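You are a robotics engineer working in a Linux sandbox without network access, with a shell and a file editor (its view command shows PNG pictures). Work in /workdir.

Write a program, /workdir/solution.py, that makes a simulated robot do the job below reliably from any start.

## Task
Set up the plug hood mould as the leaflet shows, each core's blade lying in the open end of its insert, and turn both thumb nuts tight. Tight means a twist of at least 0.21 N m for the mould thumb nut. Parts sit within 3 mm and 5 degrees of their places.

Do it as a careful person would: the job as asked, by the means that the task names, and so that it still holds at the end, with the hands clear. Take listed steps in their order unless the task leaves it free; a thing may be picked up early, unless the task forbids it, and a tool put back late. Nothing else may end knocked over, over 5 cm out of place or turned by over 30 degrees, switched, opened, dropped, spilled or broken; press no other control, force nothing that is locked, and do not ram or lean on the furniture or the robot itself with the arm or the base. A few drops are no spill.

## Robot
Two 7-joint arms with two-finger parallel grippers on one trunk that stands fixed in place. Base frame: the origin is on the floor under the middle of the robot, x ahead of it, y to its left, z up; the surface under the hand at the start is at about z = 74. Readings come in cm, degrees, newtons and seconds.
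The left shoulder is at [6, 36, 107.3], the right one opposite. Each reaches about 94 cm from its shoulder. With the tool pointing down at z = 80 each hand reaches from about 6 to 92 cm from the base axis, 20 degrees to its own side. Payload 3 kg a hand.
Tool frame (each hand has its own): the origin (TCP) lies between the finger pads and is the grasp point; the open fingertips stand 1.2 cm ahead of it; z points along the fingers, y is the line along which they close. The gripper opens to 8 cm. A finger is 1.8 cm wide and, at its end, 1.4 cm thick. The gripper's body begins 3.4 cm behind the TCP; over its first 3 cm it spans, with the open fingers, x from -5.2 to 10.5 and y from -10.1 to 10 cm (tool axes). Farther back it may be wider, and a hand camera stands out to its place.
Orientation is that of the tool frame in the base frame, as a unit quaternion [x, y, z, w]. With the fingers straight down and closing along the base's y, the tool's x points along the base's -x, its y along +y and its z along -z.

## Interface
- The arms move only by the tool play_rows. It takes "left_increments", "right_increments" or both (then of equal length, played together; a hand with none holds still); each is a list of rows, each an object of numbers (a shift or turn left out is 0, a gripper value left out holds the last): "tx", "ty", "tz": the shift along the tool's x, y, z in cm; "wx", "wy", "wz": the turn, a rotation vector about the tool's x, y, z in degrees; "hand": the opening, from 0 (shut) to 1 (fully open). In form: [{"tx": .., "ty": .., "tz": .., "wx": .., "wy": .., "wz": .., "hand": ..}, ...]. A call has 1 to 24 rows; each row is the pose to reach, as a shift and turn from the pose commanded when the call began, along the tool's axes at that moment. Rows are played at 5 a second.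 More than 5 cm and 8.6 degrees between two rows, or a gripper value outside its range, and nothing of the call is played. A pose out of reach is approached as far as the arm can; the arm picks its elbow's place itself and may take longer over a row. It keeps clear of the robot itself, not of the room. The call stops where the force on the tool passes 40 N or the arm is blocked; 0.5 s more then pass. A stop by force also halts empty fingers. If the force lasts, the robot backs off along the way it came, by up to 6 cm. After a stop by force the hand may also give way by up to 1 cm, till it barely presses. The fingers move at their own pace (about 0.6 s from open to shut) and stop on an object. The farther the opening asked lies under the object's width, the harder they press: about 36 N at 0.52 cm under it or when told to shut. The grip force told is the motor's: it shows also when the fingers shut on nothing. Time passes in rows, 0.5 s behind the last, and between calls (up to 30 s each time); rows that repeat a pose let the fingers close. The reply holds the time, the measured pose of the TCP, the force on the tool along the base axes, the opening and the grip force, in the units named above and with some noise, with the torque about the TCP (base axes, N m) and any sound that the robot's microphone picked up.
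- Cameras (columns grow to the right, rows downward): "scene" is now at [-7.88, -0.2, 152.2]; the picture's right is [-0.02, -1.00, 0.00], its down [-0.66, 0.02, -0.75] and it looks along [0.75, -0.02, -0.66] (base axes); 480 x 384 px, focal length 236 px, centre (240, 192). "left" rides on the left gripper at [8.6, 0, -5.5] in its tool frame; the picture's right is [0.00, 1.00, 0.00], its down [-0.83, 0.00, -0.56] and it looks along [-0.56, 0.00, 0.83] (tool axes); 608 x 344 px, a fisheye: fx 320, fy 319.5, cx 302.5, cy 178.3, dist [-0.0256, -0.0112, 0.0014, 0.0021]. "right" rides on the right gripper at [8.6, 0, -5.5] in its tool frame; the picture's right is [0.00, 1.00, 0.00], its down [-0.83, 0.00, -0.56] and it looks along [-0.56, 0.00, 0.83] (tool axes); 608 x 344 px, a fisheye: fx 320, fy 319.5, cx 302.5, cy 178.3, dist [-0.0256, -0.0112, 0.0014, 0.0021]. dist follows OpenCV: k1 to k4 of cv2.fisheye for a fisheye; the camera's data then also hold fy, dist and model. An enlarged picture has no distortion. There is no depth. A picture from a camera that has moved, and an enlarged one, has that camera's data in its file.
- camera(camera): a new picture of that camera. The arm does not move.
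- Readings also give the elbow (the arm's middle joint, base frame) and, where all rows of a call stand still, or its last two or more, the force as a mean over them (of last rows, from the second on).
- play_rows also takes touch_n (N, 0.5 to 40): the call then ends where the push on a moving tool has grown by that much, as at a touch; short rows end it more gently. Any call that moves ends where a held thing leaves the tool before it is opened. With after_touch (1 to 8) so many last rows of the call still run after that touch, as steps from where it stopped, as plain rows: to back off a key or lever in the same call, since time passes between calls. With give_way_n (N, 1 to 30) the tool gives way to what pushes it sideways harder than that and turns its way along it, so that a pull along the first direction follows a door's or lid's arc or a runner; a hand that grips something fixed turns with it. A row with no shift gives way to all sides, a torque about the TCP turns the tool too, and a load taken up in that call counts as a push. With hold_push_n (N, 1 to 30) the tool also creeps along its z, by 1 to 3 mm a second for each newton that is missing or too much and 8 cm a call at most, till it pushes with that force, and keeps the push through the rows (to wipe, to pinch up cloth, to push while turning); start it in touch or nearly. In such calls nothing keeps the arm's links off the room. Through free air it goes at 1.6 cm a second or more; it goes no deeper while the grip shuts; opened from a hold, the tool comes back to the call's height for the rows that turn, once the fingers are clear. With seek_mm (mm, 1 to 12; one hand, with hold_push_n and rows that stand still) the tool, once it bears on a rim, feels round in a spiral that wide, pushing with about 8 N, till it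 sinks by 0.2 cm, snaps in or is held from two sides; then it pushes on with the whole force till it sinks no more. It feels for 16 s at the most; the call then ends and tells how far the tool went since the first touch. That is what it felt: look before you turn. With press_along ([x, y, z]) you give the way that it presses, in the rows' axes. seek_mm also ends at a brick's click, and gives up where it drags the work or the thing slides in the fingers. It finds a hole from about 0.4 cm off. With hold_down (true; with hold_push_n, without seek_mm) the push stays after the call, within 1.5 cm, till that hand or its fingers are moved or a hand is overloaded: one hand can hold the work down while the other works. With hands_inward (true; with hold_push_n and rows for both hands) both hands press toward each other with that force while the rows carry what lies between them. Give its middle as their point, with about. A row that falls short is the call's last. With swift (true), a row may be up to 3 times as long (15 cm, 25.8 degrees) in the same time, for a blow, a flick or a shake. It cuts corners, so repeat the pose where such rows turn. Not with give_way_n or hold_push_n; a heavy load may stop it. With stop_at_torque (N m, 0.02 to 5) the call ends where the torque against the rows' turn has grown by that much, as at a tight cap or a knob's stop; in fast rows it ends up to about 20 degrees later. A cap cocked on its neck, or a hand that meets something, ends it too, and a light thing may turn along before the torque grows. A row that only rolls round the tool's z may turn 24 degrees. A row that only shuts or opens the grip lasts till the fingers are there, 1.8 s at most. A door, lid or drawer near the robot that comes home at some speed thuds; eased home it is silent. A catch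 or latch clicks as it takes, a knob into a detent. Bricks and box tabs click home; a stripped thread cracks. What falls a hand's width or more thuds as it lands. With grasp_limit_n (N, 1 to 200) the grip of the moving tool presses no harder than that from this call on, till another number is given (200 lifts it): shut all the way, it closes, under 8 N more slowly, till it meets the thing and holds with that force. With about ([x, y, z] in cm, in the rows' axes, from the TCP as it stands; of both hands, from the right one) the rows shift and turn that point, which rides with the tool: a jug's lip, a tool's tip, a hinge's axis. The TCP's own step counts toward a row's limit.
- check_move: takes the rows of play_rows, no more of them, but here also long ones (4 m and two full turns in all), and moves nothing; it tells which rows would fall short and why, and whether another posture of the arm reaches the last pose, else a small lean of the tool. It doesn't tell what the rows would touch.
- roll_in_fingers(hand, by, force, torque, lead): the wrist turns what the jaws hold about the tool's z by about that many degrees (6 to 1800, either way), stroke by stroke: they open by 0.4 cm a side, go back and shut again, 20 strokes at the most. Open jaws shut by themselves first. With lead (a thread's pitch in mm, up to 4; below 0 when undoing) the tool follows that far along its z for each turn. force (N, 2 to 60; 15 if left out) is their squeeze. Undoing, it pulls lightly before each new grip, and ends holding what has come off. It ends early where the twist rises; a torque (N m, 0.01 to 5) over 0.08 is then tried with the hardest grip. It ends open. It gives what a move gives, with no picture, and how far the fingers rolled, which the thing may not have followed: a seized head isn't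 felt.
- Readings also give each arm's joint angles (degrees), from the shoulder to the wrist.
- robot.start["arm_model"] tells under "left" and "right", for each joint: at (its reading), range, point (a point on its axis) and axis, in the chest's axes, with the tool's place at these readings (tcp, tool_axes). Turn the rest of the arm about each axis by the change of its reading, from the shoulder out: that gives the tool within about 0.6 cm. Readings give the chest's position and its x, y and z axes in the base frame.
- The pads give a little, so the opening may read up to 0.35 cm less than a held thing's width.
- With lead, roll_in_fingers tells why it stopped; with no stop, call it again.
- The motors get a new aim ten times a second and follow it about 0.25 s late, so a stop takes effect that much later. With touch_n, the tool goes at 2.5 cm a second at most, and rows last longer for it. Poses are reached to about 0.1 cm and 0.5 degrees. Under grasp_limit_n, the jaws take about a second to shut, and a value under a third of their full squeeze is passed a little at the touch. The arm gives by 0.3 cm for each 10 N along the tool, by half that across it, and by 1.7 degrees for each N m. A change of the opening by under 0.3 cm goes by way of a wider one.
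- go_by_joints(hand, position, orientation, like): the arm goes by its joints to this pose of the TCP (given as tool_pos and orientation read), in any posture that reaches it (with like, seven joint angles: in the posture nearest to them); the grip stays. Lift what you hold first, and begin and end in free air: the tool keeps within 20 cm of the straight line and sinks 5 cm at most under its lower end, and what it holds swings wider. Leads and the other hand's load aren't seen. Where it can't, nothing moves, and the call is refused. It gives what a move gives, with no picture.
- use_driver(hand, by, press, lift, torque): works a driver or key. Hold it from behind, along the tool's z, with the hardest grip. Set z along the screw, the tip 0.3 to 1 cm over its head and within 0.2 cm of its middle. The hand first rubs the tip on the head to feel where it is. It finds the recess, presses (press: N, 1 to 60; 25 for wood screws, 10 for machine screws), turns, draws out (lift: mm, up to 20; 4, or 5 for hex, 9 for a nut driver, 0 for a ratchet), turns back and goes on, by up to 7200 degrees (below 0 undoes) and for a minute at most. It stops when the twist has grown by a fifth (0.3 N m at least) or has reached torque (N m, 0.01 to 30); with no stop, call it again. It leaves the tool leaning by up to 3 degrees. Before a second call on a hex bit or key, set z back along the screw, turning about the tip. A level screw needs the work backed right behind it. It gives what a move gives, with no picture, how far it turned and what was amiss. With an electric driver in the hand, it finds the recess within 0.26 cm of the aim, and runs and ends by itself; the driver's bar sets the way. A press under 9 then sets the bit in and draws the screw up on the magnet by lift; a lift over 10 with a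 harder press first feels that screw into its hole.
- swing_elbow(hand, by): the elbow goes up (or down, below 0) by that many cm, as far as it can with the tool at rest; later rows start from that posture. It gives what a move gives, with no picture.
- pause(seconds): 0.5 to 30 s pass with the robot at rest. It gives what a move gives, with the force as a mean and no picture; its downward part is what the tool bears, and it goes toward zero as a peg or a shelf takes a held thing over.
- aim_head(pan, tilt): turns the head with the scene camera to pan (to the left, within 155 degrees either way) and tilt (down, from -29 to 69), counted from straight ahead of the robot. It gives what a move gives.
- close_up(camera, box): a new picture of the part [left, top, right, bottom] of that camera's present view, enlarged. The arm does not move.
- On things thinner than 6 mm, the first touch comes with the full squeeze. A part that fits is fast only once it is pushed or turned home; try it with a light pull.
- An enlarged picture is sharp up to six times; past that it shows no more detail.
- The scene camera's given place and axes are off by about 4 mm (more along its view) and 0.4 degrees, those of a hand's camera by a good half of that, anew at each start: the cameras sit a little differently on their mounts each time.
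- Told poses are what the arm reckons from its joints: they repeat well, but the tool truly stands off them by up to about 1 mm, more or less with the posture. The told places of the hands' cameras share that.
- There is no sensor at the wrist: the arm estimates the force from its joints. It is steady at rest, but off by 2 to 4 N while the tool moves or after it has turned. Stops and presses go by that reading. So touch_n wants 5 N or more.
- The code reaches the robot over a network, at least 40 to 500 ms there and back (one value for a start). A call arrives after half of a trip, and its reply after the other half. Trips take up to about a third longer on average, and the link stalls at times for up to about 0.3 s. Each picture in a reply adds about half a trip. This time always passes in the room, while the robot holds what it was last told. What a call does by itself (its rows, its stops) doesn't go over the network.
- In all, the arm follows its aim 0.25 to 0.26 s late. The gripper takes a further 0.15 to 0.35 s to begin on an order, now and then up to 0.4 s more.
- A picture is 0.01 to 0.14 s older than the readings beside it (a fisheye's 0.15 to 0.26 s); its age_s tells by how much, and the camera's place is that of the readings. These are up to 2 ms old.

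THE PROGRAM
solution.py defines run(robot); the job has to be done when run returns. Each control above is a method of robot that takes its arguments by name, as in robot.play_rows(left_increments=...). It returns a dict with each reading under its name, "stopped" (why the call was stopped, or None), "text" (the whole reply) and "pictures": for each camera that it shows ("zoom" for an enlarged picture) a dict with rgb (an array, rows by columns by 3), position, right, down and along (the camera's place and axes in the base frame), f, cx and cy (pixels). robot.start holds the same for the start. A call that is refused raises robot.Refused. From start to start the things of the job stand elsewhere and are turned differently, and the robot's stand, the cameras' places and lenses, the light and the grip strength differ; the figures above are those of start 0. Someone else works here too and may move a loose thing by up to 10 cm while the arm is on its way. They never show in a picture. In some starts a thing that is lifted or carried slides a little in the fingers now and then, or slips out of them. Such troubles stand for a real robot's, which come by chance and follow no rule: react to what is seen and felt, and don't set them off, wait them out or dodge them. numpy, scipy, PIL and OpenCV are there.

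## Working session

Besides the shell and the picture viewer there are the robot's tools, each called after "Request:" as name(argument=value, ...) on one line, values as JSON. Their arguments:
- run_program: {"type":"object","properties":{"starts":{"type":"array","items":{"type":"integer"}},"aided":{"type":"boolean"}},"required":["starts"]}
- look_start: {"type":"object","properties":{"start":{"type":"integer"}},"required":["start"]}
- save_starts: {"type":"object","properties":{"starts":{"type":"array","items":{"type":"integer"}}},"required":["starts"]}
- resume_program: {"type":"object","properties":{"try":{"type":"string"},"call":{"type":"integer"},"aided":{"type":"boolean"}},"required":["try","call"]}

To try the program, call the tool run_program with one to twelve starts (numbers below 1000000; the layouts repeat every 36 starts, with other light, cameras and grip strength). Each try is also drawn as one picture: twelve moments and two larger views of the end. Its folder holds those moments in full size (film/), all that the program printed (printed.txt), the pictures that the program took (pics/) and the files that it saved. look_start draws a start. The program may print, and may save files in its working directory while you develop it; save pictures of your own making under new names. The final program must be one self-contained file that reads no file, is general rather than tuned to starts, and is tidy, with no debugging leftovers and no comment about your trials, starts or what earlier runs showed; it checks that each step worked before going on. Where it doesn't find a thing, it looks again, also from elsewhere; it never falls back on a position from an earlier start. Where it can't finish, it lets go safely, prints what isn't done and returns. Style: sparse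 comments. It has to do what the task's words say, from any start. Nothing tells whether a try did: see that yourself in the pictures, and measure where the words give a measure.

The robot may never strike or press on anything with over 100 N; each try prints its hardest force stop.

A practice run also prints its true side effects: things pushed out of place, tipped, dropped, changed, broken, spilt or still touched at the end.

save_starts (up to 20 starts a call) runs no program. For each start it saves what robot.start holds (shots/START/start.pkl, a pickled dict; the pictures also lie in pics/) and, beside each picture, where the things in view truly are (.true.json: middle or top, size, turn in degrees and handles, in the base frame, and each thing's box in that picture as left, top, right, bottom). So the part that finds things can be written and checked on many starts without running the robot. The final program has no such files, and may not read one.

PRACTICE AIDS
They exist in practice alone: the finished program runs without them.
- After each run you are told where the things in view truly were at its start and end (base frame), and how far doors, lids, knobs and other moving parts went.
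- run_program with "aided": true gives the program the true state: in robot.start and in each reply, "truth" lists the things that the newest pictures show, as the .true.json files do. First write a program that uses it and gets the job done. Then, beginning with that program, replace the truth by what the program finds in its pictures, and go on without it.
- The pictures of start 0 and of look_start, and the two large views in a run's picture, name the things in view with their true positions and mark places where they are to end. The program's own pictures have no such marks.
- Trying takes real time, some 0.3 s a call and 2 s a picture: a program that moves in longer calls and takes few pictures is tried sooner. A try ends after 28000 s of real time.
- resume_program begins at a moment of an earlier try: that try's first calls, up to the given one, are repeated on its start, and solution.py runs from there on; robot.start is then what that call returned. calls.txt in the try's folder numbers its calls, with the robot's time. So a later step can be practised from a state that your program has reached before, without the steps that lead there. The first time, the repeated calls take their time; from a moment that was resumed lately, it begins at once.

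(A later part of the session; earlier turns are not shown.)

```bash
cd /workdir && cat src/e_arm.py
```

```text
# ---------------------------------------------------------------- arms

def hull_points(boxes, spacing):
    clouds = []
    for box in np.reshape(boxes, (-1, 3, 2)):
        points = grid(*[np.linspace(a, b, int(np.ceil((b - a) / spacing)) + 1) for a, b in box])
        clouds.append(points[(np.isclose(points, box[:, 0]) | np.isclose(points, box[:, 1])).any(1)])
    return np.vstack(clouds)


DOWN = turn("y", 180)
FINGER = hull_points([-0.9, 0.9, 0, 1, -3.4, 1.2], 0.35)
FINGER[:, 1] *= np.interp(FINGER[:, 2], [-2.3, -0.55, 1.2], [2.6, 1.5, 1.42])
HAND = np.vstack([hull_points([[-2, 2, -10.1, 10.1, -10.7, -3.4], [-5.2, -2, -1.6, 1.6, -8, -4.2], [2, 8, -1.2, 1.2, -10, -7.2],
                               [-3.3, 3.3, 4, 9.3, -14, -10.5], [0, 0, -10.3, -4.5, -12.3, -11.4]], 0.9),
                  carry(shift(9.2, 0, -6.6) @ turn("y", -34), hull_points([-1.42, 1.42] * 3, 0.75)),
                  *[carry(turn("z", angle), grid([4.6], [0], range(-27, -10))) for angle in range(0, 360, 12)]])
LINK_RADIUS = 5.9
SHAPES["palm"] = Shape().box(-2.1, 2.1, -10.1, 10.1, -10, -3.3, edges=False)
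SHAPES["finger"] = Shape().solid(FINGER[FINGER[:, 2] > -0.6]).solid(FINGER[FINGER[:, 2] < -0.4])


def fingers(opening):
    one = FINGER + (0, opening / 2, 0)
    return np.vstack([one, one * (1, -1, 1)])


def between(start, end, stride, degrees=8.0, roll=None):
    """Evenly spaced poses up to end. roll says roughly how far the tool turns about its z on the way."""
    step = inverse(start) @ end
    lean = swing(UP, step[:3, 2])
    spin = heading(twist(np.r_[0, 0, 0, -lean]) @ step)
    if roll is not None:
        spin = roll + wrap(spin - roll)
    angle = abs(spin) + np.degrees(np.linalg.norm(lean))
    count = int(np.ceil(max(np.linalg.norm(step[:3, 3]) / stride, angle / degrees, 1e-6)))
    return [start @ twist(np.r_[step[:3, 3], lean] * t) @ turn("z", spin * t) for t in np.arange(1, count + 1) / count]


class Arm:
    def __init__(self, robot, side):
        self.robot, self.side, self.sign = robot, side, 1 if side == "left" else -1
        self.reading, self.mend, self.offset = robot.start, np.eye(4), np.zeros(3)
        self.mount = inverse(self.pose) @ told_pose(robot.start["pictures"][side])
        self.lens = robot.start["pictures"][side]
        model, chest = robot.start["arm_model"][side], shift(*robot.start["chest position"])
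        chest[:3, :3] = np.transpose(robot.start["chest axes"])
        self.pivots, self.axes = carry(chest, model["point"]), unit(np.array(model["axis"]) @ chest[:3, :3].T)
        self.zero, self.tool = np.radians(model["at"]), self.pose
        self.low, self.high = np.radians(np.transpose(model["range"]) + [[5], [-5]])
        self.low[3] = np.radians(41)  # the arm is straight before the elbow reaches its stop
        self.home = shift(36, 48 * self.sign, 106) @ DOWN

    @property
    def pose(self):
        pose = shift(*self.reading[self.side + "_tool_pos"] + self.offset)
        pose[:3, :3] = Rotation.from_quat(self.reading[self.side + "_orientation"]).as_matrix()
        return pose

    @property
    def opening(self):
        return self.reading[self.side + "_gripper_width"]

    @property
    def squeeze(self):
        return self.reading[self.side + "_gripper_force"]

    @property
    def jaws(self):
        sides = [self.pose @ turn("z", angle) @ shift(y=self.opening / 2) for angle in (0, 180)]
        return [Thing("palm", self.pose)] + [Thing("finger", pose) for pose in sides]

    @property
    def joints(self):
        return np.radians(self.reading[self.side + "_joint angles"])

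    def chain(self, joints):
        frames = [np.eye(4)]
        for pivot, axis, angle in zip(self.pivots, self.axes, joints - self.zero):
            motion = twist([0, 0, 0, *axis * angle])
            motion[:3, 3] = pivot - motion[:3, :3] @ pivot
            frames.append(frames[-1] @ motion)
        turns, places = np.array(frames[:7])[:, :3, :3], np.array(frames[:7])[:, :3, 3]
        return frames[7] @ self.tool, (turns @ self.pivots[..., None])[..., 0] + places, (turns @ self.axes[..., None])[..., 0]

    def reaches(self, poses):
        """A quick test: whether the wrist can be near enough to the shoulder."""
        way = poses[..., :3, 3] - 20.7 * poses[..., :3, 2] - self.pivots[0]
        along = (way * poses[..., :3, 2]).sum(-1)
        return np.hypot(along, np.sqrt((way ** 2).sum(-1) - along ** 2) - 8.8) < 71.5

    def posture(self, pose, joints=None):
        """Joint angles that reach the pose, or None: those that follow from the given ones, else with the elbow up."""
        way = pose[:3, 3] - 20.7 * pose[:3, 2] - self.pivots[0]
        if not self.reaches(pose):
            return None
        following = joints is not None
        if not following:
            bearing = np.degrees(np.arctan2(way[1], way[0]))
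            yaw = heading(twist(np.r_[0, 0, 0, swing(pose[:3, 2], -UP)]) @ pose @ DOWN)
            out = np.hypot(*way[:2]) - 55
            joints = np.radians([-self.sign * bearing, 20 + 1.4 * out, 0, 125 - 2 * out, 0, 35,
                                 wrap(self.sign * (yaw - bearing) + 45) - 45])
        ease = np.ones(7) if following else np.array([1, 1, 0.25, 1, 0.6, 1, 1])
        for _ in range(16):
            tool, pivots, axes = self.chain(joints)
            error = np.r_[(pose[:3, 3] - tool[:3, 3]) / 30, cv2.Rodrigues(pose[:3, :3] @ tool[:3, :3].T)[0].ravel()]
            if np.linalg.norm(error) < 0.004:
                return joints if following or abs(joints[2]) < 1.3 else None
            rates = np.c_[np.cross(axes, tool[:3, 3] - pivots) / 30, axes].T * ease
            step = ease * (rates.T @ np.linalg.solve(rates @ rates.T + 2e-4 * np.eye(6), error))
            joints = np.clip(joints + step / max(1, 2.5 * np.abs(step).max()), self.low, self.high)
            if following:
                ease[(joints == self.low) | (joints == self.high)] = 0.03
        return None

    def strain(self, joints):
        margin = np.degrees(np.minimum(joints - self.low, self.high - joints))
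        return np.maximum(1 - margin / 25, 0).sum() * 0.5 + 0.3 * (joints[2] ** 2 + 0.3 * joints[4] ** 2)

    def links(self, joints):
        """Centres of balls that cover the wrist and the forearm."""
        tool, pivots, axes = self.chain(joints)
        wrist, elbow, bulge = pivots[4], pivots[3], -7.5 * self.sign * axes[5]
        return np.vstack([0.6 * wrist + 0.4 * carry(tool, (0, 0, -20.7)), np.linspace(wrist, elbow, 10),
                          np.linspace(wrist + bulge, (wrist + elbow + bulge) / 2, 5)])

    def play(self, poses, opening=None, **options):
        """Follows the poses. Returns why it stopped short, or None."""
        for first in range(0, len(poses), 20):
            steps = [untwist(inverse(self.pose) @ pose) for pose in poses[first:first + 20]]
            rows = [dict(zip(("tx", "ty", "tz", "wx", "wy", "wz"), np.r_[s[:3], np.degrees(s[3:])].tolist())) for s in steps]
            if self.send(rows, opening, **options):
                return self.reading["stopped"]
        return None

    def send(self, rows, opening=None, **options):
        if opening is not None:
            rows = [dict(row, hand=float(min(opening / 8, 1))) for row in rows]
        self.reading = self.robot.play_rows(**{self.side + "_increments": rows}, **options)
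        return self.reading["stopped"]

    def raise_elbow(self):
        if abs(np.sin(self.joints[1]) * np.sin(self.joints[2])) > 0.36:
            self.reading = self.robot.swing_elbow(hand=self.side, by=20)

    def unwind(self):
        self.reading = self.robot.go_by_joints(hand=self.side, position=self.home[:3, 3].tolist(), orientation=[0, 1, 0, 0],
                                               like=np.degrees(self.posture(self.home)).tolist())

    def glide(self, goal, stride=1.5):
        stopped = self.play(between(self.pose, goal, stride) + [goal])
        if stopped:
            raise Setback(stopped)

    def feel(self, goal, stride, force=7):
        """Moves toward the goal until it meets something."""
        return self.play(between(self.pose, goal, stride), touch_n=force)

    def lower(self, goal, within):
        """Feels its way straight down onto the goal. Gives how far short it stops."""
        for _ in range(2):
            short = self.pose[2, 3] - goal[2, 3]
            if short > within:
                self.play([shift(z=z) @ goal for z in np.arange(short - 0.04, -0.26, -0.12)], touch_n=7)
        return self.pose[2, 3] - goal[2, 3]

    def set_opening(self, opening):
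        self.send([{}], opening)

    def roll(self, degrees, opening, stride=23.9):
        angles = np.linspace(0, degrees, int(abs(degrees) / stride) + 2)
        if self.send([{"wz": float(wrap(angle))} for angle in angles], opening):
            raise Setback(self.reading["stopped"])

    def roll_to_middle(self):
        """The roll about the tool's z that brings the last joint to the middle of its range."""
        return self.sign * np.degrees(self.joints[6] - (self.low[6] + self.high[6]) / 2)

    def turn_until(self, torque):
        """Screws on for a turn at the most. Tells whether the twist rose to the torque."""
        self.reading = self.robot.roll_in_fingers(hand=self.side, by=360, force=60, torque=torque, lead=10 * THREAD_PITCH)
        return "twist" in (self.reading["stopped"] or "")

    def facing(self, point, distance, yaw, pitch):
        """The pose of the tool in which its camera looks at the point."""
        attitude = turn("z", yaw) @ DOWN @ turn("y", pitch)
        return shift(*point - carry(attitude @ self.mount, UP * distance)) @ attitude

    def look(self, point, span):
        """An enlarged view of what lies within span of the point."""
        local = carry(inverse(self.pose @ self.mount), point)
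        size = np.array(self.lens["rgb"].shape[1::-1])
        centre = unit(local[:2]) * self.lens["f"] * np.radians(angle_between(local, UP)) + (self.lens["cx"], self.lens["cy"])
        wide = np.clip(self.lens["f"] * span / max(local[2], 1), 60, 280)
        centre = np.clip(centre, (wide, 30), size - (wide, 30))
        half = np.minimum(wide, np.minimum(centre, size - centre))
        picture = self.robot.close_up(camera=self.side, box=np.r_[centre - half, centre + half].tolist())["pictures"]["zoom"]
        return View(dict(picture, position=picture["position"] + self.offset), self.mend)
```

```bash
cd /workdir && cat src/f_plan.py
```

```text
# ---------------------------------------------------------------- planning

Seat = namedtuple("Seat", "kind pose depth")  # the pose on the bolster, and from how far above it the part is guided
Hold = namedtuple("Hold", "pose width cost slant")  # the tool in the part's frame, and its further slant while it closes
Move = namedtuple("Move", "cost arm thing hold pick opening target release way")  # way: seat, shift, drag or rake

SEATS = [Seat(kind, shift(x, side * y, z), depth) for kind, x, y, z, depth in [
    ("brass insert", ROW_X, POCKET_Y[1], FLOOR, 1.0),
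    ("copper insert", ROW_X, POCKET_Y[0], FLOOR, 1.0),
    ("wide core", SOCKET_X, POCKET_Y[1], FLOOR, 1.0),
    ("slim core", SOCKET_X, POCKET_Y[0], FLOOR, 1.0),
    ("guide pin", ROW_X, PIN_Y, FLOOR, 1.0),
    ("top plate", ROW_X, 0, PLATE_TOP - 1.6, 3.4),
    ("sprue bush", ROW_X, 0, PLATE_TOP - 1.1, 1.1),
    ("thumb nut", ROW_X, STUD_Y, PLATE_TOP, STUD_TOP - PLATE_TOP)] for side in (-1, 1)[:PARTS[kind]]]

# Two opposite faces of a part: a frame between them with y across, the width, their extent in x and z, the best point.
Grip = namedtuple("Grip", "frame width face best cost")
CROSSWISE, LENGTHWISE, ENDWISE = np.eye(4), turn("z", 90), turn("x", 90)
POOR_HOLD = 2.6  # from this cost on, a part is rather drawn along the bench than lifted


def core_grips(blade):
    grips = [Grip(CROSSWISE, 1.6, (-0.8, 0.8, 0, 3.2), (0, 2.6), 0), Grip(LENGTHWISE, 1.6, (-0.8, 0.8, 3, 3.2), (0, 3.3), 0.7),
             Grip(shift(1.8) @ LENGTHWISE, 5.2, (-blade, blade, 1.9, 2.1), (0, 2), 0.7),
             Grip(shift(z=1.6) @ ENDWISE, 3.2, (-0.8, 0.8, -0.8, 0.8), (0, 0), 0.2)]
    for x in (3, 4.1):
        grips.append(Grip(CROSSWISE, 2 * blade, (2.8, 4.4, 1.9, 2.1), (x, 2), x / 2))
        grips.append(Grip(shift(z=2) @ ENDWISE, 0.48, (2.8, 4.4, -blade, blade), (x, 0), x / 3))
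        for askew in (turn("z", angle) for angle in (-36, -24, -12, 12, 24, 36)):
            width = (2 * blade + 2.2 * abs(askew[1, 0])) / askew[0, 0]
            grips.append(Grip(shift(x) @ askew, width, (-0.2, 0.2, 1.8, 2.2), (0, 2), POOR_HOLD + x / 10))
    for askew in (turn("z", angle) for angle in (-45, -22, 22, 45)):
        grips.append(Grip(askew, 1.6 * np.abs(askew[0, :2]).sum(), (0, 0, 0.3, 3.1), (0, 2.5), 1.6))
    return grips


INSERT_GRIPS = [Grip(LENGTHWISE, 4, (-1.2, 1.2, 0, 2), (0, 1.6), 0), Grip(CROSSWISE, 2.4, (-2, 2, 0, 2), (0, 1.6), 0.2),
                Grip(shift(z=1) @ ENDWISE, 2, (-2, 2, -1.2, 1.2), (0, 0), 0.8)]
GRIPS = {"brass insert": INSERT_GRIPS, "copper insert": INSERT_GRIPS, "wide core": core_grips(0.58),
         "slim core": core_grips(0.33), "guide pin": [Grip(CROSSWISE, 1.2, (0, 0, 0.3, 3.3), (0, 2.8), 0)],
         "top plate": [Grip(LENGTHWISE, 4.4, (x - 0.3, x + 0.3, 0.4, 1.3), (x, 1.5), abs(x) / 10) for x in (0, -7, 7, -11, 11)],
         "sprue bush": [Grip(CROSSWISE, 2.8, (0, 0, 1.1, 2.45), (0, 2.1), 0),
                        Grip(shift(z=1.23) @ ENDWISE, 2.45, (-0.5, 0.5, -0.5, 0.5), (0, 0), 0.8)],
         "thumb nut": [Grip(CROSSWISE, 3, (0, 0, 0.53, 1.57), (0, 1.4), 0),
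                       Grip(shift(z=0.79) @ ENDWISE, 1.57, (-0.6, 0.6, -0.6, 0.6), (0, 0), 0.8)]}
PAD, PAD_HALF, HOVER, MOST_LEAN = 0.33, 0.875, 6.0, 68
TIGHT, ROOMY = np.array([0.06, 0.12, 0.1]), np.array([0.6, 2.0, 3.0])  # room for the fingers, the hand and the arm


def bite(pads, attitude, face):
    """How deeply square pads with these middles overlap the face."""
    low, high, axes = np.array(face[::2]), np.array(face[1::2]), attitude[:3:2, :3:2]
    off, half = pads[..., ::2] - (low + high) / 2, (high - low) / 2
    return np.minimum(PAD_HALF + half @ np.abs(axes) - np.abs(off @ axes), PAD_HALF * np.abs(axes[0]).sum() + half - np.abs(off)).min(-1)


def holds_between(kind, floors, square, step):
    """Holds that keep the fingers above two planes of the part's frame: the surface it leaves and the one it goes to."""
    holds, ticks = [], np.arange(-22, 13) * 0.1
    offsets = grid([0] if square and kind in ("top plate", "thumb nut") else ticks[10:], [0], ticks)
    for grip in GRIPS[kind]:
        if abs(wrap(4 * heading(grip.frame))) > 1 and (square or floors[:, 2].min() < 0.99):
            continue  # a grip askew only serves to move a standing part
        points, planes = offsets + (grip.best[0], 0, grip.best[1]), floors @ grip.frame
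        points = points[bite(points, np.eye(4), grip.face) > 0]
        heights, astray = points @ planes[:, :3].T + planes[:, 3], np.linalg.norm(points[:, ::2] - grip.best, axis=1)
        slants = [0] if square else np.arange(-22.5, 23, step) * (0.55 if grip.width > 2 else 1.3)
        for flip, pitch, slant in itertools.product((0, 180), np.arange(0, 360, step), slants):
            attitude = turn("z", flip) @ turn("y", pitch)
            ups = planes[:, :3] @ (attitude @ turn("x", slant))[:3, :3]
            if ups[:, 2].max() > -np.cos(np.radians(MOST_LEAN)):
                continue
            free = heights + ((fingers(grip.width + 0.8 + 0.6 * bool(slant)) - UP * PAD) @ ups.T).min(0)
            uneven = grip.width / 2 * np.tan(np.radians(slant)) * attitude[:3, 2]
            depth = bite(np.array([points - uneven, points + uneven]), attitude, grip.face).min(0)
            cost = (grip.cost + 0.4 * astray + 3 * np.maximum(PAD_HALF - depth, 0) + (1 + abs(slant) / 15) * bool(slant)
                    + 2 * np.maximum(0.3 - free, 0).sum(1))
            cost[(free.min(1) < 0.13) | (depth < 0.39)] = np.inf
            if cost.min() < np.inf:
                half = turn("x", slant / 2)  # the part may or may not square itself to slanted pads
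                holds += [Hold(grip.frame @ shift(*points[i]) @ attitude @ half @ shift(z=-PAD), grip.width, cost[i],
                               about(UP * PAD, half)) for i in {(cost - k * free.sum(1)).argmin() for k in (0, 0.8, 5)}]
    return holds


def lean_of(tools):
    return np.degrees(np.arccos(np.clip(-tools[..., 2, 2], -1, 1)))


def alike(kind, pose):
    """The poses in which the part looks the same and has a level y axis if it is round."""
    if kind not in ROUND:
        return [pose, pose @ turn("z", 180)] if kind == "top plate" else [pose]
    if abs(pose[2, 2]) > 0.98:
        return [pose @ turn("z", spin - heading(pose)) for spin in range(0, 360, 15)]
    return [pose @ turn("z", np.degrees(np.arctan2(pose[2, 1], pose[2, 0])))]


class Bench:
    """What is known to stand where, and the ways of the hands among it."""

    def __init__(self, arms):
        self.arms, self.active, self.shifts = arms, None, 0
        self.level, self.bolster = BENCH_HEIGHT, None
        self.fixtures, self.loose, self.done = [], [], []

    @property
    def seated(self):
        return [Thing(seat.kind, self.bolster.pose @ seat.pose) for seat in self.done]

    @property
    def standing(self):
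        return [self.bolster] + self.fixtures + self.seated

    def gap(self, points, things, limit):
        low, high = points.min(0), points.max(0)
        for thing in things:
            if max((low - thing.high).max(), (thing.low - high).max()) < max(limit, 0):
                limit = thing.gap(points, limit)
        return limit

    def room(self, tool, near, links, things, limits=ROOMY):
        hand = carry(tool, HAND)
        return np.array([self.gap(carry(tool, near), things, limits[0]),
                         self.gap(hand, things, min(limits[1], hand[:, 2].min() - self.level)),
                         self.gap(links, things, min(limits[2] + LINK_RADIUS, links[:, 2].min() - self.level)) - LINK_RADIUS])

    def effort(self, arm, tool, part, openings, others):
        """How awkward it is to have the fingers round the part there, and the best of the openings."""
        best, hand = (np.inf, None), carry(tool, HAND)
        if hand[:, 2].min() < self.level + TIGHT[1] or self.gap(hand, others + [part], TIGHT[1]) < TIGHT[1]:
            return best
        distance, angle = separation(arm.pose, tool)
        joints = arm.posture(tool, arm.joints if distance < 9 and angle < 20 else None)
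        if joints is None or arm.posture(shift(z=HOVER) @ tool, joints) is None:
            return best
        for rank, opening in enumerate(openings):
            tips = carry(tool, fingers(opening))
            if tips[:, 2].min() < self.level + 0.12 or part.gap(tips, 0.2) < 0.12:
                continue
            room = self.room(tool, fingers(opening), arm.links(joints), others)
            if (room > TIGHT).all():
                cramp = 1.5 * ((1 - room / ROOMY) ** 2).sum() + 20 * max(0.55 - room[1:].min(), 0)
                best = min(best, (arm.strain(joints) + cramp + 0.15 * rank, opening))
            if room[0] >= ROOMY[0] or (room[1:] <= TIGHT[1:]).any():
                break
        return best

    def screened(self, arm, tool, part):
        """Whether something stands between the hand's camera and the part."""
        eye, top = carry(tool @ arm.mount, (0, 0, 0)) + 3 * UP, np.array([[*part.middle[:2], part.high[2] - 0.3]])
        return any(other.gap(top, 1) > 0.65 and other.hides(top, eye, 0.6)[0] for other in self.standing)

    def others(self, thing):
        return self.standing + [other for other in self.loose if other is not thing]

    def landing(self, arm, thing, hold, start, targets):
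        """The easiest target for a held part: the effort, the target and the opening that lets go."""
        best = np.inf, None, None
        for turning, i in sorted((separation(start, pose @ hold.pose)[1] / 600, i) for i, pose in enumerate(targets)):
            if turning < best[0] and arm.reaches(targets[i] @ hold.pose):
                effort, release = self.effort(arm, targets[i] @ hold.pose, Thing(thing.kind, targets[i]),
                                              hold.width + np.array([1.2, 0.7, 0.4]), self.others(thing))
                if effort + turning < best[0]:
                    effort += 2 * self.screened(arm, targets[i] @ hold.pose, Thing(thing.kind, targets[i]))
                if effort + turning < best[0]:
                    best = effort + turning, targets[i], release
        return best

    def transfer(self, thing, targets, floor, way, ceiling=np.inf, step=7.5):
        """The easiest move with one grip to any of the targets, which are all tilted alike, if it costs under ceiling."""
        starts, options, best = np.array(alike(thing.kind, thing.pose)), [], None
        floors = np.array([starts[0][2] - (0, 0, 0, thing.low[2]), targets[0][2] - (0, 0, 0, floor)])
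        most = {"thumb nut": 1, "top plate": 8}.get(thing.kind, 62) if way == "seat" else MOST_LEAN
        for hold in holds_between(thing.kind, floors, way == "seat", step):
            picks, ends = starts[:(len(starts) + 1) // 2] @ hold.pose @ hold.slant, np.array(targets) @ hold.pose
            leans = np.array([lean_of(picks[0]), lean_of(ends[0])])
            if leans[1] > most or abs(hold.pose[1, 3]) > 3 and way != "drag":
                continue
            cost = hold.cost + (leans / 60 + (leans / 50) ** 2).sum() + ((leans[1] / 32) ** 2 if way == "seat" else 2.5)
            options += [(cost + 0.3 * (arm is not self.active), arm, hold, picks[arm.reaches(picks)])
                        for arm in self.arms if arm.reaches(picks).any() and arm.reaches(ends).any()]
        others = self.others(thing)
        for cost, arm, hold, picks in sorted(options, key=lambda option: option[0]):
            if cost >= ceiling:
                break
            if thing.shape.gap(carry(hold.pose @ inverse(hold.slant), fingers(hold.width + 0.5)), 0.1) < 0.1:
                continue
            ways = []
            for tool in picks:
                effort, opening = self.effort(arm, tool, thing, hold.width + np.array([2.2, 1.4, 0.8]), others)
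                ways.append((cost + effort + separation(arm.pose, tool)[1] / 400, tool, opening))
            cost, pick, opening = min(ways, key=lambda option: option[0])
            effort, target, release = self.landing(arm, thing, hold, pick, targets if cost < ceiling else [])
            if cost + effort < ceiling:
                best = Move(cost + effort, arm, thing, hold, pick, opening, target, release, way)
                ceiling = 0.93 * best.cost
        return best

    def free_poses(self, thing, attitude):
        """Poses at a free spot in front of the bolster, or beside it."""
        others, long = self.others(thing), thing.kind == "top plate"
        outline = grid([0], np.linspace(-12, 12, 13) if long else [0], [1])
        spots = carry(self.bolster.pose, grid(np.arange(-22, 5, 2), np.arange(-24, 25, 2), [0]))
        wish = 0.8 * carry(self.bolster.pose, (-18, 0, 0)) + 0.2 * thing.middle
        spot = max(spots, key=lambda at: 8 * self.gap(at + outline, others, 6) + 3 * self.gap(at + outline, self.standing, 13)
                   - np.linalg.norm(at - wish))
        poses = [resting(thing.kind, turn("z", yaw) @ attitude) for yaw in range(0, 360, 180 if long else 15)]
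        least = min(pose[0, 2] for pose in poses)  # a lying part is stood up most easily with its top toward the robot
        return [shift(spot[0], spot[1], self.level) @ pose for pose in poses if pose[0, 2] < least + 1.1]

    def slid_poses(self, thing, distance):
        """The poses that the part can be drawn to, that far toward the robot."""
        if thing.low[2] > self.level + 0.5:
            return []
        others, outline = self.others(thing), carry(thing.pose, thing.shape.points)
        slides = [distance * turn("z", bearing)[:3, 0] for bearing in (180, 155, 205, 130, 230, 105, 255)]
        return [shift(*slide) @ thing.pose for slide in slides if self.gap(outline + slide, [self.bolster], 3) > 1.2
                and all(self.gap(outline + t * slide, others, 1) > 0.5 for t in np.linspace(0.2, 1, 6))]

    def seating(self, thing, seat):
        floor = seat.pose[2, 3] + self.level + (seat.depth if seat.depth < 2 else 0)
        return self.transfer(thing, alike(thing.kind, self.bolster.pose @ seat.pose), floor, "seat")

    def relocation(self, thing, attitude, **search):
        return self.transfer(thing, self.free_poses(thing, attitude), self.level, "shift", **search)

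    def drag(self, thing, seat):
        """A move that draws the plate nearer by one end, if it can to where its middle is within reach."""
        moves, place = [], self.loose.index(thing)
        for target in (pose for distance in (9, 7, 5.5, 4, 2.5) for pose in self.slid_poses(thing, distance)):
            move = self.transfer(thing, [target], self.level, "drag")
            if move:
                self.loose[place] = Thing(thing.kind, target)
                after = self.seating(self.loose[place], seat) or self.relocation(self.loose[place], np.eye(4))
                self.loose[place] = thing
                moves.append(move._replace(cost=move.cost + (after.cost if after else target[0, 3])))
        return min(moves, key=lambda move: move.cost, default=None)

    def dragged(self, move):
        """The same grip, used to draw the part out into the open without lifting it, where there is room for that."""
        thing, options = move.thing, [(np.inf, move)]
        for target in (pose for distance in (9, 6, 3.5) for pose in self.slid_poses(thing, distance)):
            slide = target[:3, 3] - thing.pose[:3, 3]
            efforts = [self.effort(move.arm, shift(*part) @ move.pick, Thing(thing.kind, shift(*part) @ thing.pose), [move.opening],
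                                   self.others(thing))[0] for part in np.linspace(slide / 6, slide, 6)]
            gain = slide @ unit(carry(self.bolster.pose, (-18, 0, 0)) - thing.middle)
            options.append((np.mean(efforts) - gain, move._replace(target=target, release=move.opening, way="drag")))
        return min(options, key=lambda option: option[0])[1]

    def rake(self, thing):
        """A move in which one finger of the open hand draws the part out toward the open."""
        moves, others, bulk = [], self.others(thing), carry(thing.pose, thing.shape.skin.mean(0))
        for target, side, askew, pitch in itertools.product(self.slid_poses(thing, 7) + self.slid_poses(thing, 3.5),
                                                            (1, -1), (0, -12, 12), range(-45, 46, 15)):
            slide = target[:3, 3] - thing.pose[:3, 3]
            pick = turn("z", np.degrees(np.arctan2(slide[1], slide[0])) + 90 * side + askew) @ DOWN @ turn("y", pitch)
            pick[:3, 3] = bulk - carry(pick, (0, 4 * side, PAD))
            pick[2, 3] += self.level + 0.3 - carry(pick, fingers(8))[:, 2].min()
            tips = carry(pick, fingers(8))
            back = next(way for way in np.outer(np.arange(4, -1, -0.15), -unit(slide)) if thing.gap(tips + way, 1) < 0.55
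                        and thing.gap((tips + way)[(tips - bulk) @ unit(slide) < 4], 1) < 0.55)
            if thing.gap((tips + back)[tips[:, 2] < self.level + 1], 1) > 0.7:
                continue  # pushed so high up, it would tip over
            path = [shift(*back + t * slide) @ pick for t in (0, 0.35, 0.7, 1.05)]
            for arm in (arm for arm in self.arms if arm.reaches(path[0])):
                cost = max(self.effort(arm, tool, Thing(thing.kind, tool @ inverse(path[0]) @ thing.pose), [8], others)[0] for tool in path)
                cost += 6 + abs(pitch) / 45 + abs(askew) / 30 + 0.35 * slide @ unit(thing.middle - carry(self.bolster.pose, (-18, 0, 0)))
                moves.append(Move(cost, arm, thing, Hold(inverse(thing.pose) @ path[0], 8, 0, np.eye(4)), path[0], 8, target, 8, "rake"))
        return min((move for move in moves if move.cost < np.inf), key=lambda move: move.cost, default=None)

    def righting(self, thing, attitude, ceiling=np.inf):
        """A move that turns the part to the attitude, or so nearly that it settles there when let go."""
        best, tilting = None, swing(attitude[2, :3], alike(thing.kind, thing.pose)[0][2, :3])
        for short in (0, 7.5, 15)[:1 if np.linalg.norm(tilting) < 1.2 else 2 if thing.kind == "guide pin" else 3]:
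            move = self.relocation(thing, attitude @ twist(np.r_[0, 0, 0, -np.radians(short) * unit(tilting)]), ceiling=ceiling - short / 4)
            if move:
                best, ceiling = move, move.cost + short / 4
        return best

    def plan(self, thing, seat):
        """A move to the seat or, where no grip suits both ends, to a spot from which it goes better."""
        move = self.seating(thing, seat)
        if not move or move.cost > 3:
            move = self.righting(thing, np.eye(4), move.cost - 1.5 * self.shifts if move else np.inf) or move
        if thing.kind == "top plate" and thing.tilt < 5 and (not move or move.cost > 7):
            return self.drag(thing, seat) or move
        sides = [("y", 90), ("y", -90)] if thing.kind in ROUND else [("x", 90), ("x", -90), ("y", -90)]
        for side in sides + [("y", 180)] * int(thing.tilt < 172) if thing.tilt > 110 else ():
            move = move or self.righting(thing, turn(*side))
        if not move or thing.tilt < 5 and move.cost > 9:
            attitude = alike(thing.kind, thing.pose)[0]
            move = (not move and self.relocation(thing, attitude, ceiling=9)
                    or self.relocation(thing, attitude, ceiling=move.cost if move else np.inf, step=2.5) or move)
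        if not move or move.hold.cost >= POOR_HOLD and angle_between(move.target[2, :3], thing.pose[2, :3]) < 5:
            move = min(filter(None, [move and self.dragged(move), self.rake(thing)]), key=lambda option: option.cost, default=None)
        return move

    def route(self, arm, goal, near):
        """Poses that take the tool to the goal, as low as clears everything. near: the fingers and their load."""
        start, end = arm.pose, arm.posture(goal)
        if end is None:
            raise Setback("a pose is out of reach")
        roll = -arm.sign * np.degrees(end[6] - arm.joints[6] + (end[4] * np.cos(end[5]) - arm.joints[4] * np.cos(arm.joints[5])))
        front = carry(self.bolster.pose, (-6, 8 * arm.sign, 12))
        best = np.inf, None
        for via in (None, start[:3, 3], goal[:3, 3], (start[:3, 3] + goal[:3, 3]) / 2, front):
            corners = [start, start.copy(), goal.copy(), goal]
            if via is not None:
                corners[1][:3, 3] = corners[2][:3, 3] = via
            poses = [start] + [pose for a, b, hint in zip(corners, corners[1:], (None, roll, None))
                               if not np.allclose(a, b) for pose in between(a, b, 2.5, 7, hint)]
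            best = min(best, self.lifted(arm, poses, near), key=lambda option: option[0])
            if best[0] < 12:
                break
        if best[1] is None:
            raise Setback("there is no clear way for the arm")
        return best[1]

    def lifted(self, arm, poses, near):
        """Raises the poses over what is in the way. Gives a cost and the raised path."""
        things, wish = self.standing + self.loose, np.array([1.5, 2.0, 2.0])
        joints, lifts, squeeze = arm.joints, [], 0
        for i, pose in enumerate(poses):
            joints = arm.posture(pose, joints)
            if joints is None:
                return np.inf, None
            links, tried = arm.links(joints), []
            least = max(self.level + 4.6 - carry(pose, near)[:, 2].min(), 0)
            for lift in least + np.array([0, 1, 2, 3, 4, 5.5, 7, 9, 12, 15, 18, 22]):
                room = self.room(shift(z=lift) @ pose, near, links + UP * lift, things, wish)
                if room.min() > (0.3 if 0 < i < len(poses) - 1 else 0):
                    tried.append((lift + 16 * (1 - room / wish).max() ** 2, lift))
                if tried and min(tried)[0] < lift + 1:
                    break
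            if not tried:
                return np.inf, None
            lifts.append(min(tried)[1])
            squeeze = max(squeeze, min(tried)[0] - lifts[-1])
        apart = np.abs(np.subtract.outer(np.arange(len(poses)), np.arange(len(poses))))
        lifts = np.maximum((np.array(lifts) - 0.7 * np.maximum(apart - 1, 0)).max(1), 0)
        path = [poses[0]] + [shift(z=lift) @ pose for lift, pose in zip(lifts, poses)] + [poses[-1]]
        return (lifts.max() + 2 * squeeze + len(poses) / 15,
                [pose for a, b in zip(path, path[1:]) for pose in between(a, b, 2.8)])
```

```bash
cd /workdir && cat src/g_job.py
```

```text
# ---------------------------------------------------------------- looking round

LOOKALIKES = {"brass insert": "copper insert", "copper insert": "brass insert", "wide core": "slim core",
              "slim core": "wide core", "thumb nut": "sprue bush", "sprue bush": "thumb nut"}


def flattened(thing, level):
    return Thing(thing.kind, shift(*thing.pose[:2, 3], level) @ turn("z", heading(thing.pose)), thing.score)


class Scout(Bench):
    """Moves the hands about and finds the things."""

    def __init__(self, robot):
        super().__init__([Arm(robot, "left"), Arm(robot, "right")])
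        self.robot, self.head_mend = robot, None
        self.load = None  # the held part, posed in the tool's frame
        self.inspected, self.decoys, self.setbacks = [], [], 0

    def travel(self, arm, goal, opening=None):
        if self.active not in (None, arm):
            self.park()
        self.active = arm
        near = np.vstack([fingers(arm.opening)[::3], fingers(opening or arm.opening)[1::3]])
        if self.load:
            near = np.vstack([near, carry(self.load.pose, np.vstack([self.load.shape.corners, self.load.shape.points]))])
        stopped = arm.play(self.route(arm, goal, near) + [goal] * 2, opening)
        distance, angle = separation(arm.pose, goal)
        if stopped or distance > 1 or angle > 5:
            raise Setback(stopped or "the arm fell short")
        arm.raise_elbow()

    def park(self):
        arm = self.active
        if not arm:
            return
        try:
            self.travel(arm, arm.home)
        except Setback:
            arm.feel(shift(z=max(arm.home[2, 3] - arm.pose[2, 3], 0)) @ arm.pose, 0.5, 15)
        if separation(arm.pose, arm.home)[0] > 3 or abs(arm.joints[2]) > 0.8:
            arm.unwind()
        self.active = None

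    def overview(self):
        lens = self.robot.start["pictures"]["scene"]
        size = np.array(lens["rgb"].shape[1::-1]) * lens["f"] / 1060
        middles = grid([0, -0.95, 0.95], [-0.46, 0.47]) * size + (lens["cx"], lens["cy"])
        boxes = [np.r_[at - size / 2, at + size / 2].tolist() for at in middles]
        return stitch([self.robot.close_up(camera="scene", box=box)["pictures"]["zoom"] for box in boxes])

    def begin(self):
        """Finds the bolster, calibrates the three cameras on it, and then finds the parts."""
        self.park()
        for arm in self.arms:
            arm.play(between(arm.pose, arm.home, 4))
        self.robot.aim_head(pan=(0, 12, -12)[self.setbacks % 3], tilt=46)
        picture = self.overview()
        view, ahead = View(picture), np.array([66, 0, self.level])
        sighting = (find_fixture(view, "bolster", range(-30, 31, 2), ahead, (24, 36), rise=0.5)
                    or find_fixture(view, "bolster", range(0, 360, 2), ahead, (36, 60), rise=0.5))
        if not sighting:
            raise Setback("the bolster is not in sight")
        self.bolster = flattened(sighting, self.level)
        self.map_fixtures(view)
        places = {arm: self.calibrate_hand(arm) for arm in self.arms[::-1]}
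        middle = np.mean(list(places.values()), axis=0)
        for arm, place in places.items():
            arm.offset = arm.offset + middle - place
        self.level, self.bolster = middle[2], Thing("bolster", shift(*middle) @ turn("z", heading(self.bolster.pose)))
        self.head_mend, _ = calibrate([view], [sighting], self.bolster, [0.4, 0.4, 0.6] + [0.007] * 3, [0.03] * 3 + [1e-3] * 3)
        self.survey(picture)

    def calibrate_hand(self, arm):
        """Learns how the hand's camera truly sits by looking at the bolster from all round. Gives where that is."""
        views, sightings = [], []
        for yaw, pitch, distance in ((-50, 0, 19), (0, 0, 18), (60, -15, 21), (120, 25, 17)):
            middle = carry(self.bolster.pose, (0, 2 * arm.sign, SLAB_TOP))
            self.travel(arm, arm.facing(middle, distance, -arm.sign * yaw, pitch), 8)
            view = arm.look(middle, 14)
            sighting = find_fixture(view, "bolster", heading(self.bolster.pose) + np.arange(-2, 3), self.bolster.pose[:3, 3],
                                    (2.5, 2.5), rise=0.3, lean=0.005)
            if sighting:
                views.append(view)
                sightings.append(sighting)
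                self.bolster = flattened(sighting, self.level)
        if len(views) < 3:
            raise Setback(f"the {arm.side} hand's camera does not make out the bolster")
        arm.mend, bolster = calibrate(views, sightings, self.bolster, [0.25] * 3 + [0.005] * 3, [1, 1, 0.07, 1e-3, 1e-3, 0.05])
        self.bolster = flattened(bolster, self.level)
        return bolster.pose[:3, 3]

    def map_fixtures(self, view):
        self.fixtures = find_leaflets(view, self.bolster)
        for kind, most, least in (("rack", 18, 0.33), ("pin block", 90, 0.42), ("bush block", 45, 0.45)):
            found = find_fixture(view, kind, heading(self.bolster.pose) + np.arange(-most, most + 1, 3),
                                 carry(self.bolster.pose, (8, -5, 0)), (24, 48), self.standing, least)
            self.fixtures += [found] if found else []

    def follow_bolster(self, view):
        stayed = settle([view], self.bolster, self.seated)
        guesses = scan(view, "bolster", attitudes_of("bolster"), self.bolster.pose[:3, 3], (12, 12))
        best = best_of([stayed] + [settle([view], guess, reaches=COARSE) for guess in best_of(guesses, 4)], 1)[0]
        distance, angle = separation(best.pose, self.bolster.pose)
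        if best.score > 0.3 and (distance > 0.25 or angle > 1):
            self.bolster = flattened(best, self.level)

    def guesses(self, view, kind, rests, centre, half, known, anywhere=False):
        """Where a part may be on the bench or, if anywhere, also on top of the other things."""
        surfaces = [(centre, half)]
        for thing in known if anywhere else ():
            if thing.kind in DECKS:
                surfaces.append((np.r_[thing.middle[:2], thing.low[2] + DECKS[thing.kind]], (thing.high - thing.low)[:2] / 2))
        return [thing for at, extent in surfaces for thing in candidates(view, kind, rests, at, extent, known)
                if all(np.linalg.norm(thing.middle - decoy) > 1.2 for decoy in self.decoys)
                and any(np.hypot(*(thing.middle - arm.pivots[0])[:2]) < 92 for arm in self.arms)]

    def survey(self, picture, fallen=None):
        """Lists the loose parts. One kind of them may have fallen and lie anyhow."""
        view = View(picture, self.head_mend)
        self.follow_bolster(view)
        self.map_fixtures(view)
        checks = [(thing, settle([view], thing, self.standing)) for thing in self.loose if thing in self.inspected]
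        self.loose = [thing for thing, seen in checks if seen.score > 0.4 and separation(thing.pose, seen.pose)[0] < 0.5]
        wanted = Counter(PARTS) - Counter(thing.kind for thing in self.done + self.loose)
        centre, found = carry(self.bolster.pose, (-2, 0, 0)), []
        for kind in wanted:
            rests = RESTS[kind][:None if kind == fallen else 2 if kind in ("guide pin", "sprue bush") else 1]
            found += self.guesses(view, kind, rests, centre, (36, 42), self.standing + self.loose, kind == fallen)
        self.loose += choose(found, wanted, view.eye)
        note("survey", self.fixtures, view=view, things=self.loose + self.standing)

    def search(self, kind, near):
        """Looks the bench over with the hands' cameras, from the point near outward."""
        spots = carry(self.bolster.pose, grid([-20, -2, 14], [-26, -9, 9, 27], [0]))
        for spot in sorted(spots, key=lambda at: np.linalg.norm(at - near)):
            arm = self.arms[int(spot[1] < 0)]
            for pose in (arm.facing(spot, distance, 0, pitch) for distance in (23, 30) for pitch in (25, 10, -5)):
                joints = arm.posture(pose)
                if joints is not None and (self.room(pose, fingers(8), arm.links(joints), self.standing) > 0.9 * ROOMY).all():
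                    self.travel(arm, pose, 8)
                    view, known = arm.look(spot, 15), self.standing + self.loose + arm.jaws
                    found = choose(self.guesses(view, kind, RESTS[kind], spot, (12, 12), known, True), PARTS, view.eye, 0.5)[:1]
                    self.loose += found
                    if found:
                        return
                    break

    def inspect(self, arm, thing):
        """Takes a close look at a loose part and notes how it lies."""
        self.loose.remove(thing)
        view = arm.look(thing.middle, min(thing.shape.radius + 3.5, 11))
        blockers, askew = self.standing + arm.jaws, thing.low[2] > self.level + 0.5
        spots = [np.r_[thing.middle[:2], level] for level in (self.level, thing.low[2])[:1 + askew]]
        found = [settle([view], guess, blockers, rise=0.05)
                 for kind in {thing.kind, LOOKALIKES.get(thing.kind, thing.kind)} for rest in RESTS[kind] for spot in spots
                 for guess in clear_of(self.fixtures + self.seated, sweep_around(view, kind, attitudes_of(kind, rest), spot, 3, 0.15, 4), 2)]
        found += [settle([view], guess, blockers, rise=0.05) for guess in reversals(found)]
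        if askew:
            found += [settle([view], guess, blockers, rise=0.15, lean=0.1) for guess in best_of(found, 3) + [thing]]
        best = choose(found, PARTS, view.eye, 0.45)[:1]
        if not best:
            self.decoys.append(thing.middle)
        else:
            self.loose = [other for other in self.loose if not overlap(other, best[0])] + best
            self.inspected += best
            if best[0].kind == thing.kind:
                return best[0]
        raise Setback(f"the {thing.kind} is not where it was seen")

    def regard_load(self, arm, view, blockers, spins=()):
        """Notes how the part sits in the fingers, where it may have slid, or spun as they closed."""
        kind, tool = self.load.kind, arm.pose

        def fitted(pose, spread):
            def moved(x):
                return tool @ about(UP * PAD, twist(x)) @ inverse(tool) @ pose

            x = adjust(lambda x: [(view, SHAPES[kind], inverse(view.pose) @ moved(x), blockers)], spread, (0.3, 0.2, 0.12, 0.07))
            return Thing(kind, moved(x), support(view, Thing(kind, moved(x)), blockers)[0])

        stayed = fitted(tool @ self.load.pose, [0.08, 0.08, 0.06, 0.008, 0.01, 0.008])
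        turned = [tool @ about(UP * PAD, turn("y", angle)) @ self.load.pose for angle in range(-30, 31, 3)]
        turned += [about(carry(tool, UP * PAD), turn("z", angle)) @ tool @ self.load.pose for angle in spins]
        slides = grid(np.arange(-9, 10) * 0.1, [0], np.arange(-9, 10) * 0.1) @ tool[:3, :3].T
        guesses = best_of([guess for pose in turned for guess in sweep(view, kind, [pose], slides, 0.1)], 4) + [stayed]
        slid = best_of([fitted(guess.pose, [0.3, 0.08, 0.3, 0.01, 0.04, 0.01]) for guess in guesses], 1)[0]
        doubt = angle_between(slid.pose[:3, 2], stayed.pose[:3, 2]) / 250
        best = slid if slid.score - doubt > max(1.15 * stayed.score + 0.04, 0.48) else stayed
        note("load", inverse(tool) @ stayed.pose @ inverse(self.load.pose), stayed.score, "slid" + "!" * (best is slid),
             inverse(tool) @ slid.pose @ inverse(self.load.pose), slid.score, best, view=view, things=[best])
        if best.score > 0.3:
            self.load = Thing(kind, inverse(tool) @ best.pose)
        return best.score

    def aim(self, arm, seat):
        """Looks at the held part and its seat together. Gives the pose of the bolster as this hand sees it."""
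        view = arm.look(carry(arm.pose @ self.load.pose, (0, 0, 0.3)), 7)
        mould = [self.bolster] + self.seated
        if self.regard_load(arm, view, mould + arm.jaws) < 0.3:
            raise Setback(f"the {seat.kind} sits badly in the fingers")
        base = mould.pop(-1 if seat.kind == "sprue bush" else 0)
        blockers = mould + arm.jaws + [Thing(seat.kind, arm.pose @ self.load.pose)]
        spot = carry(self.bolster.pose @ seat.pose, UP * seat.depth)
        x = adjust(lambda x: [(view, base.shape, inverse(view.pose) @ about(spot, twist(x)) @ base.pose, blockers)],
                   [0.2, 0.2, 0.06, 0.002, 0.002, 0.006], (0.35, 0.25, 0.15, 0.1, 0.07))
        seen = Thing(base.kind, about(spot, twist(x)) @ base.pose)
        note("aim", twist(x), support(view, seen, blockers), view=view, things=[blockers[-1], seen])
        if support(view, seen, blockers)[1] < 0:
            raise Setback("the bolster is not where it was seen")
        return about(spot, twist(x * (1, 1, 1, 0, 0, 1))) @ self.bolster.pose

    def view_seat(self, arm, kind, pose):
        """Looks at a part that was let go at pose. Gives whether it is there, and the part as seen, if at all."""
        expected, blockers = Thing(kind, pose), [self.bolster] + self.seated + arm.jaws
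        view = arm.look(expected.middle, min(expected.shape.radius + 3, 11))
        there = settle([view], expected, blockers, (0.2, 0.12, 0.08))
        astray = [settle([view], Thing(kind, shift(z=rise) @ pose), blockers, rise=0.1, lean=0.05) for rise in (0.5, 1)]
        astray = [thing for thing in astray if np.linalg.norm(np.cross(thing.middle - there.middle, unit(there.middle - view.eye))) > 0.2]
        astray += [settle([view], thing, blockers) for thing in reversals([there])]
        best = max([there] + astray, key=lambda thing: thing.score * (1.15 if thing is there else 1))
        note("seat", there, there.middle - expected.middle, astray, view=view, things=[best])
        if best.score < 0.25:
            return False, None
        return best is there and np.linalg.norm(there.middle - expected.middle) < min(0.27, there.score - 0.33), best
```

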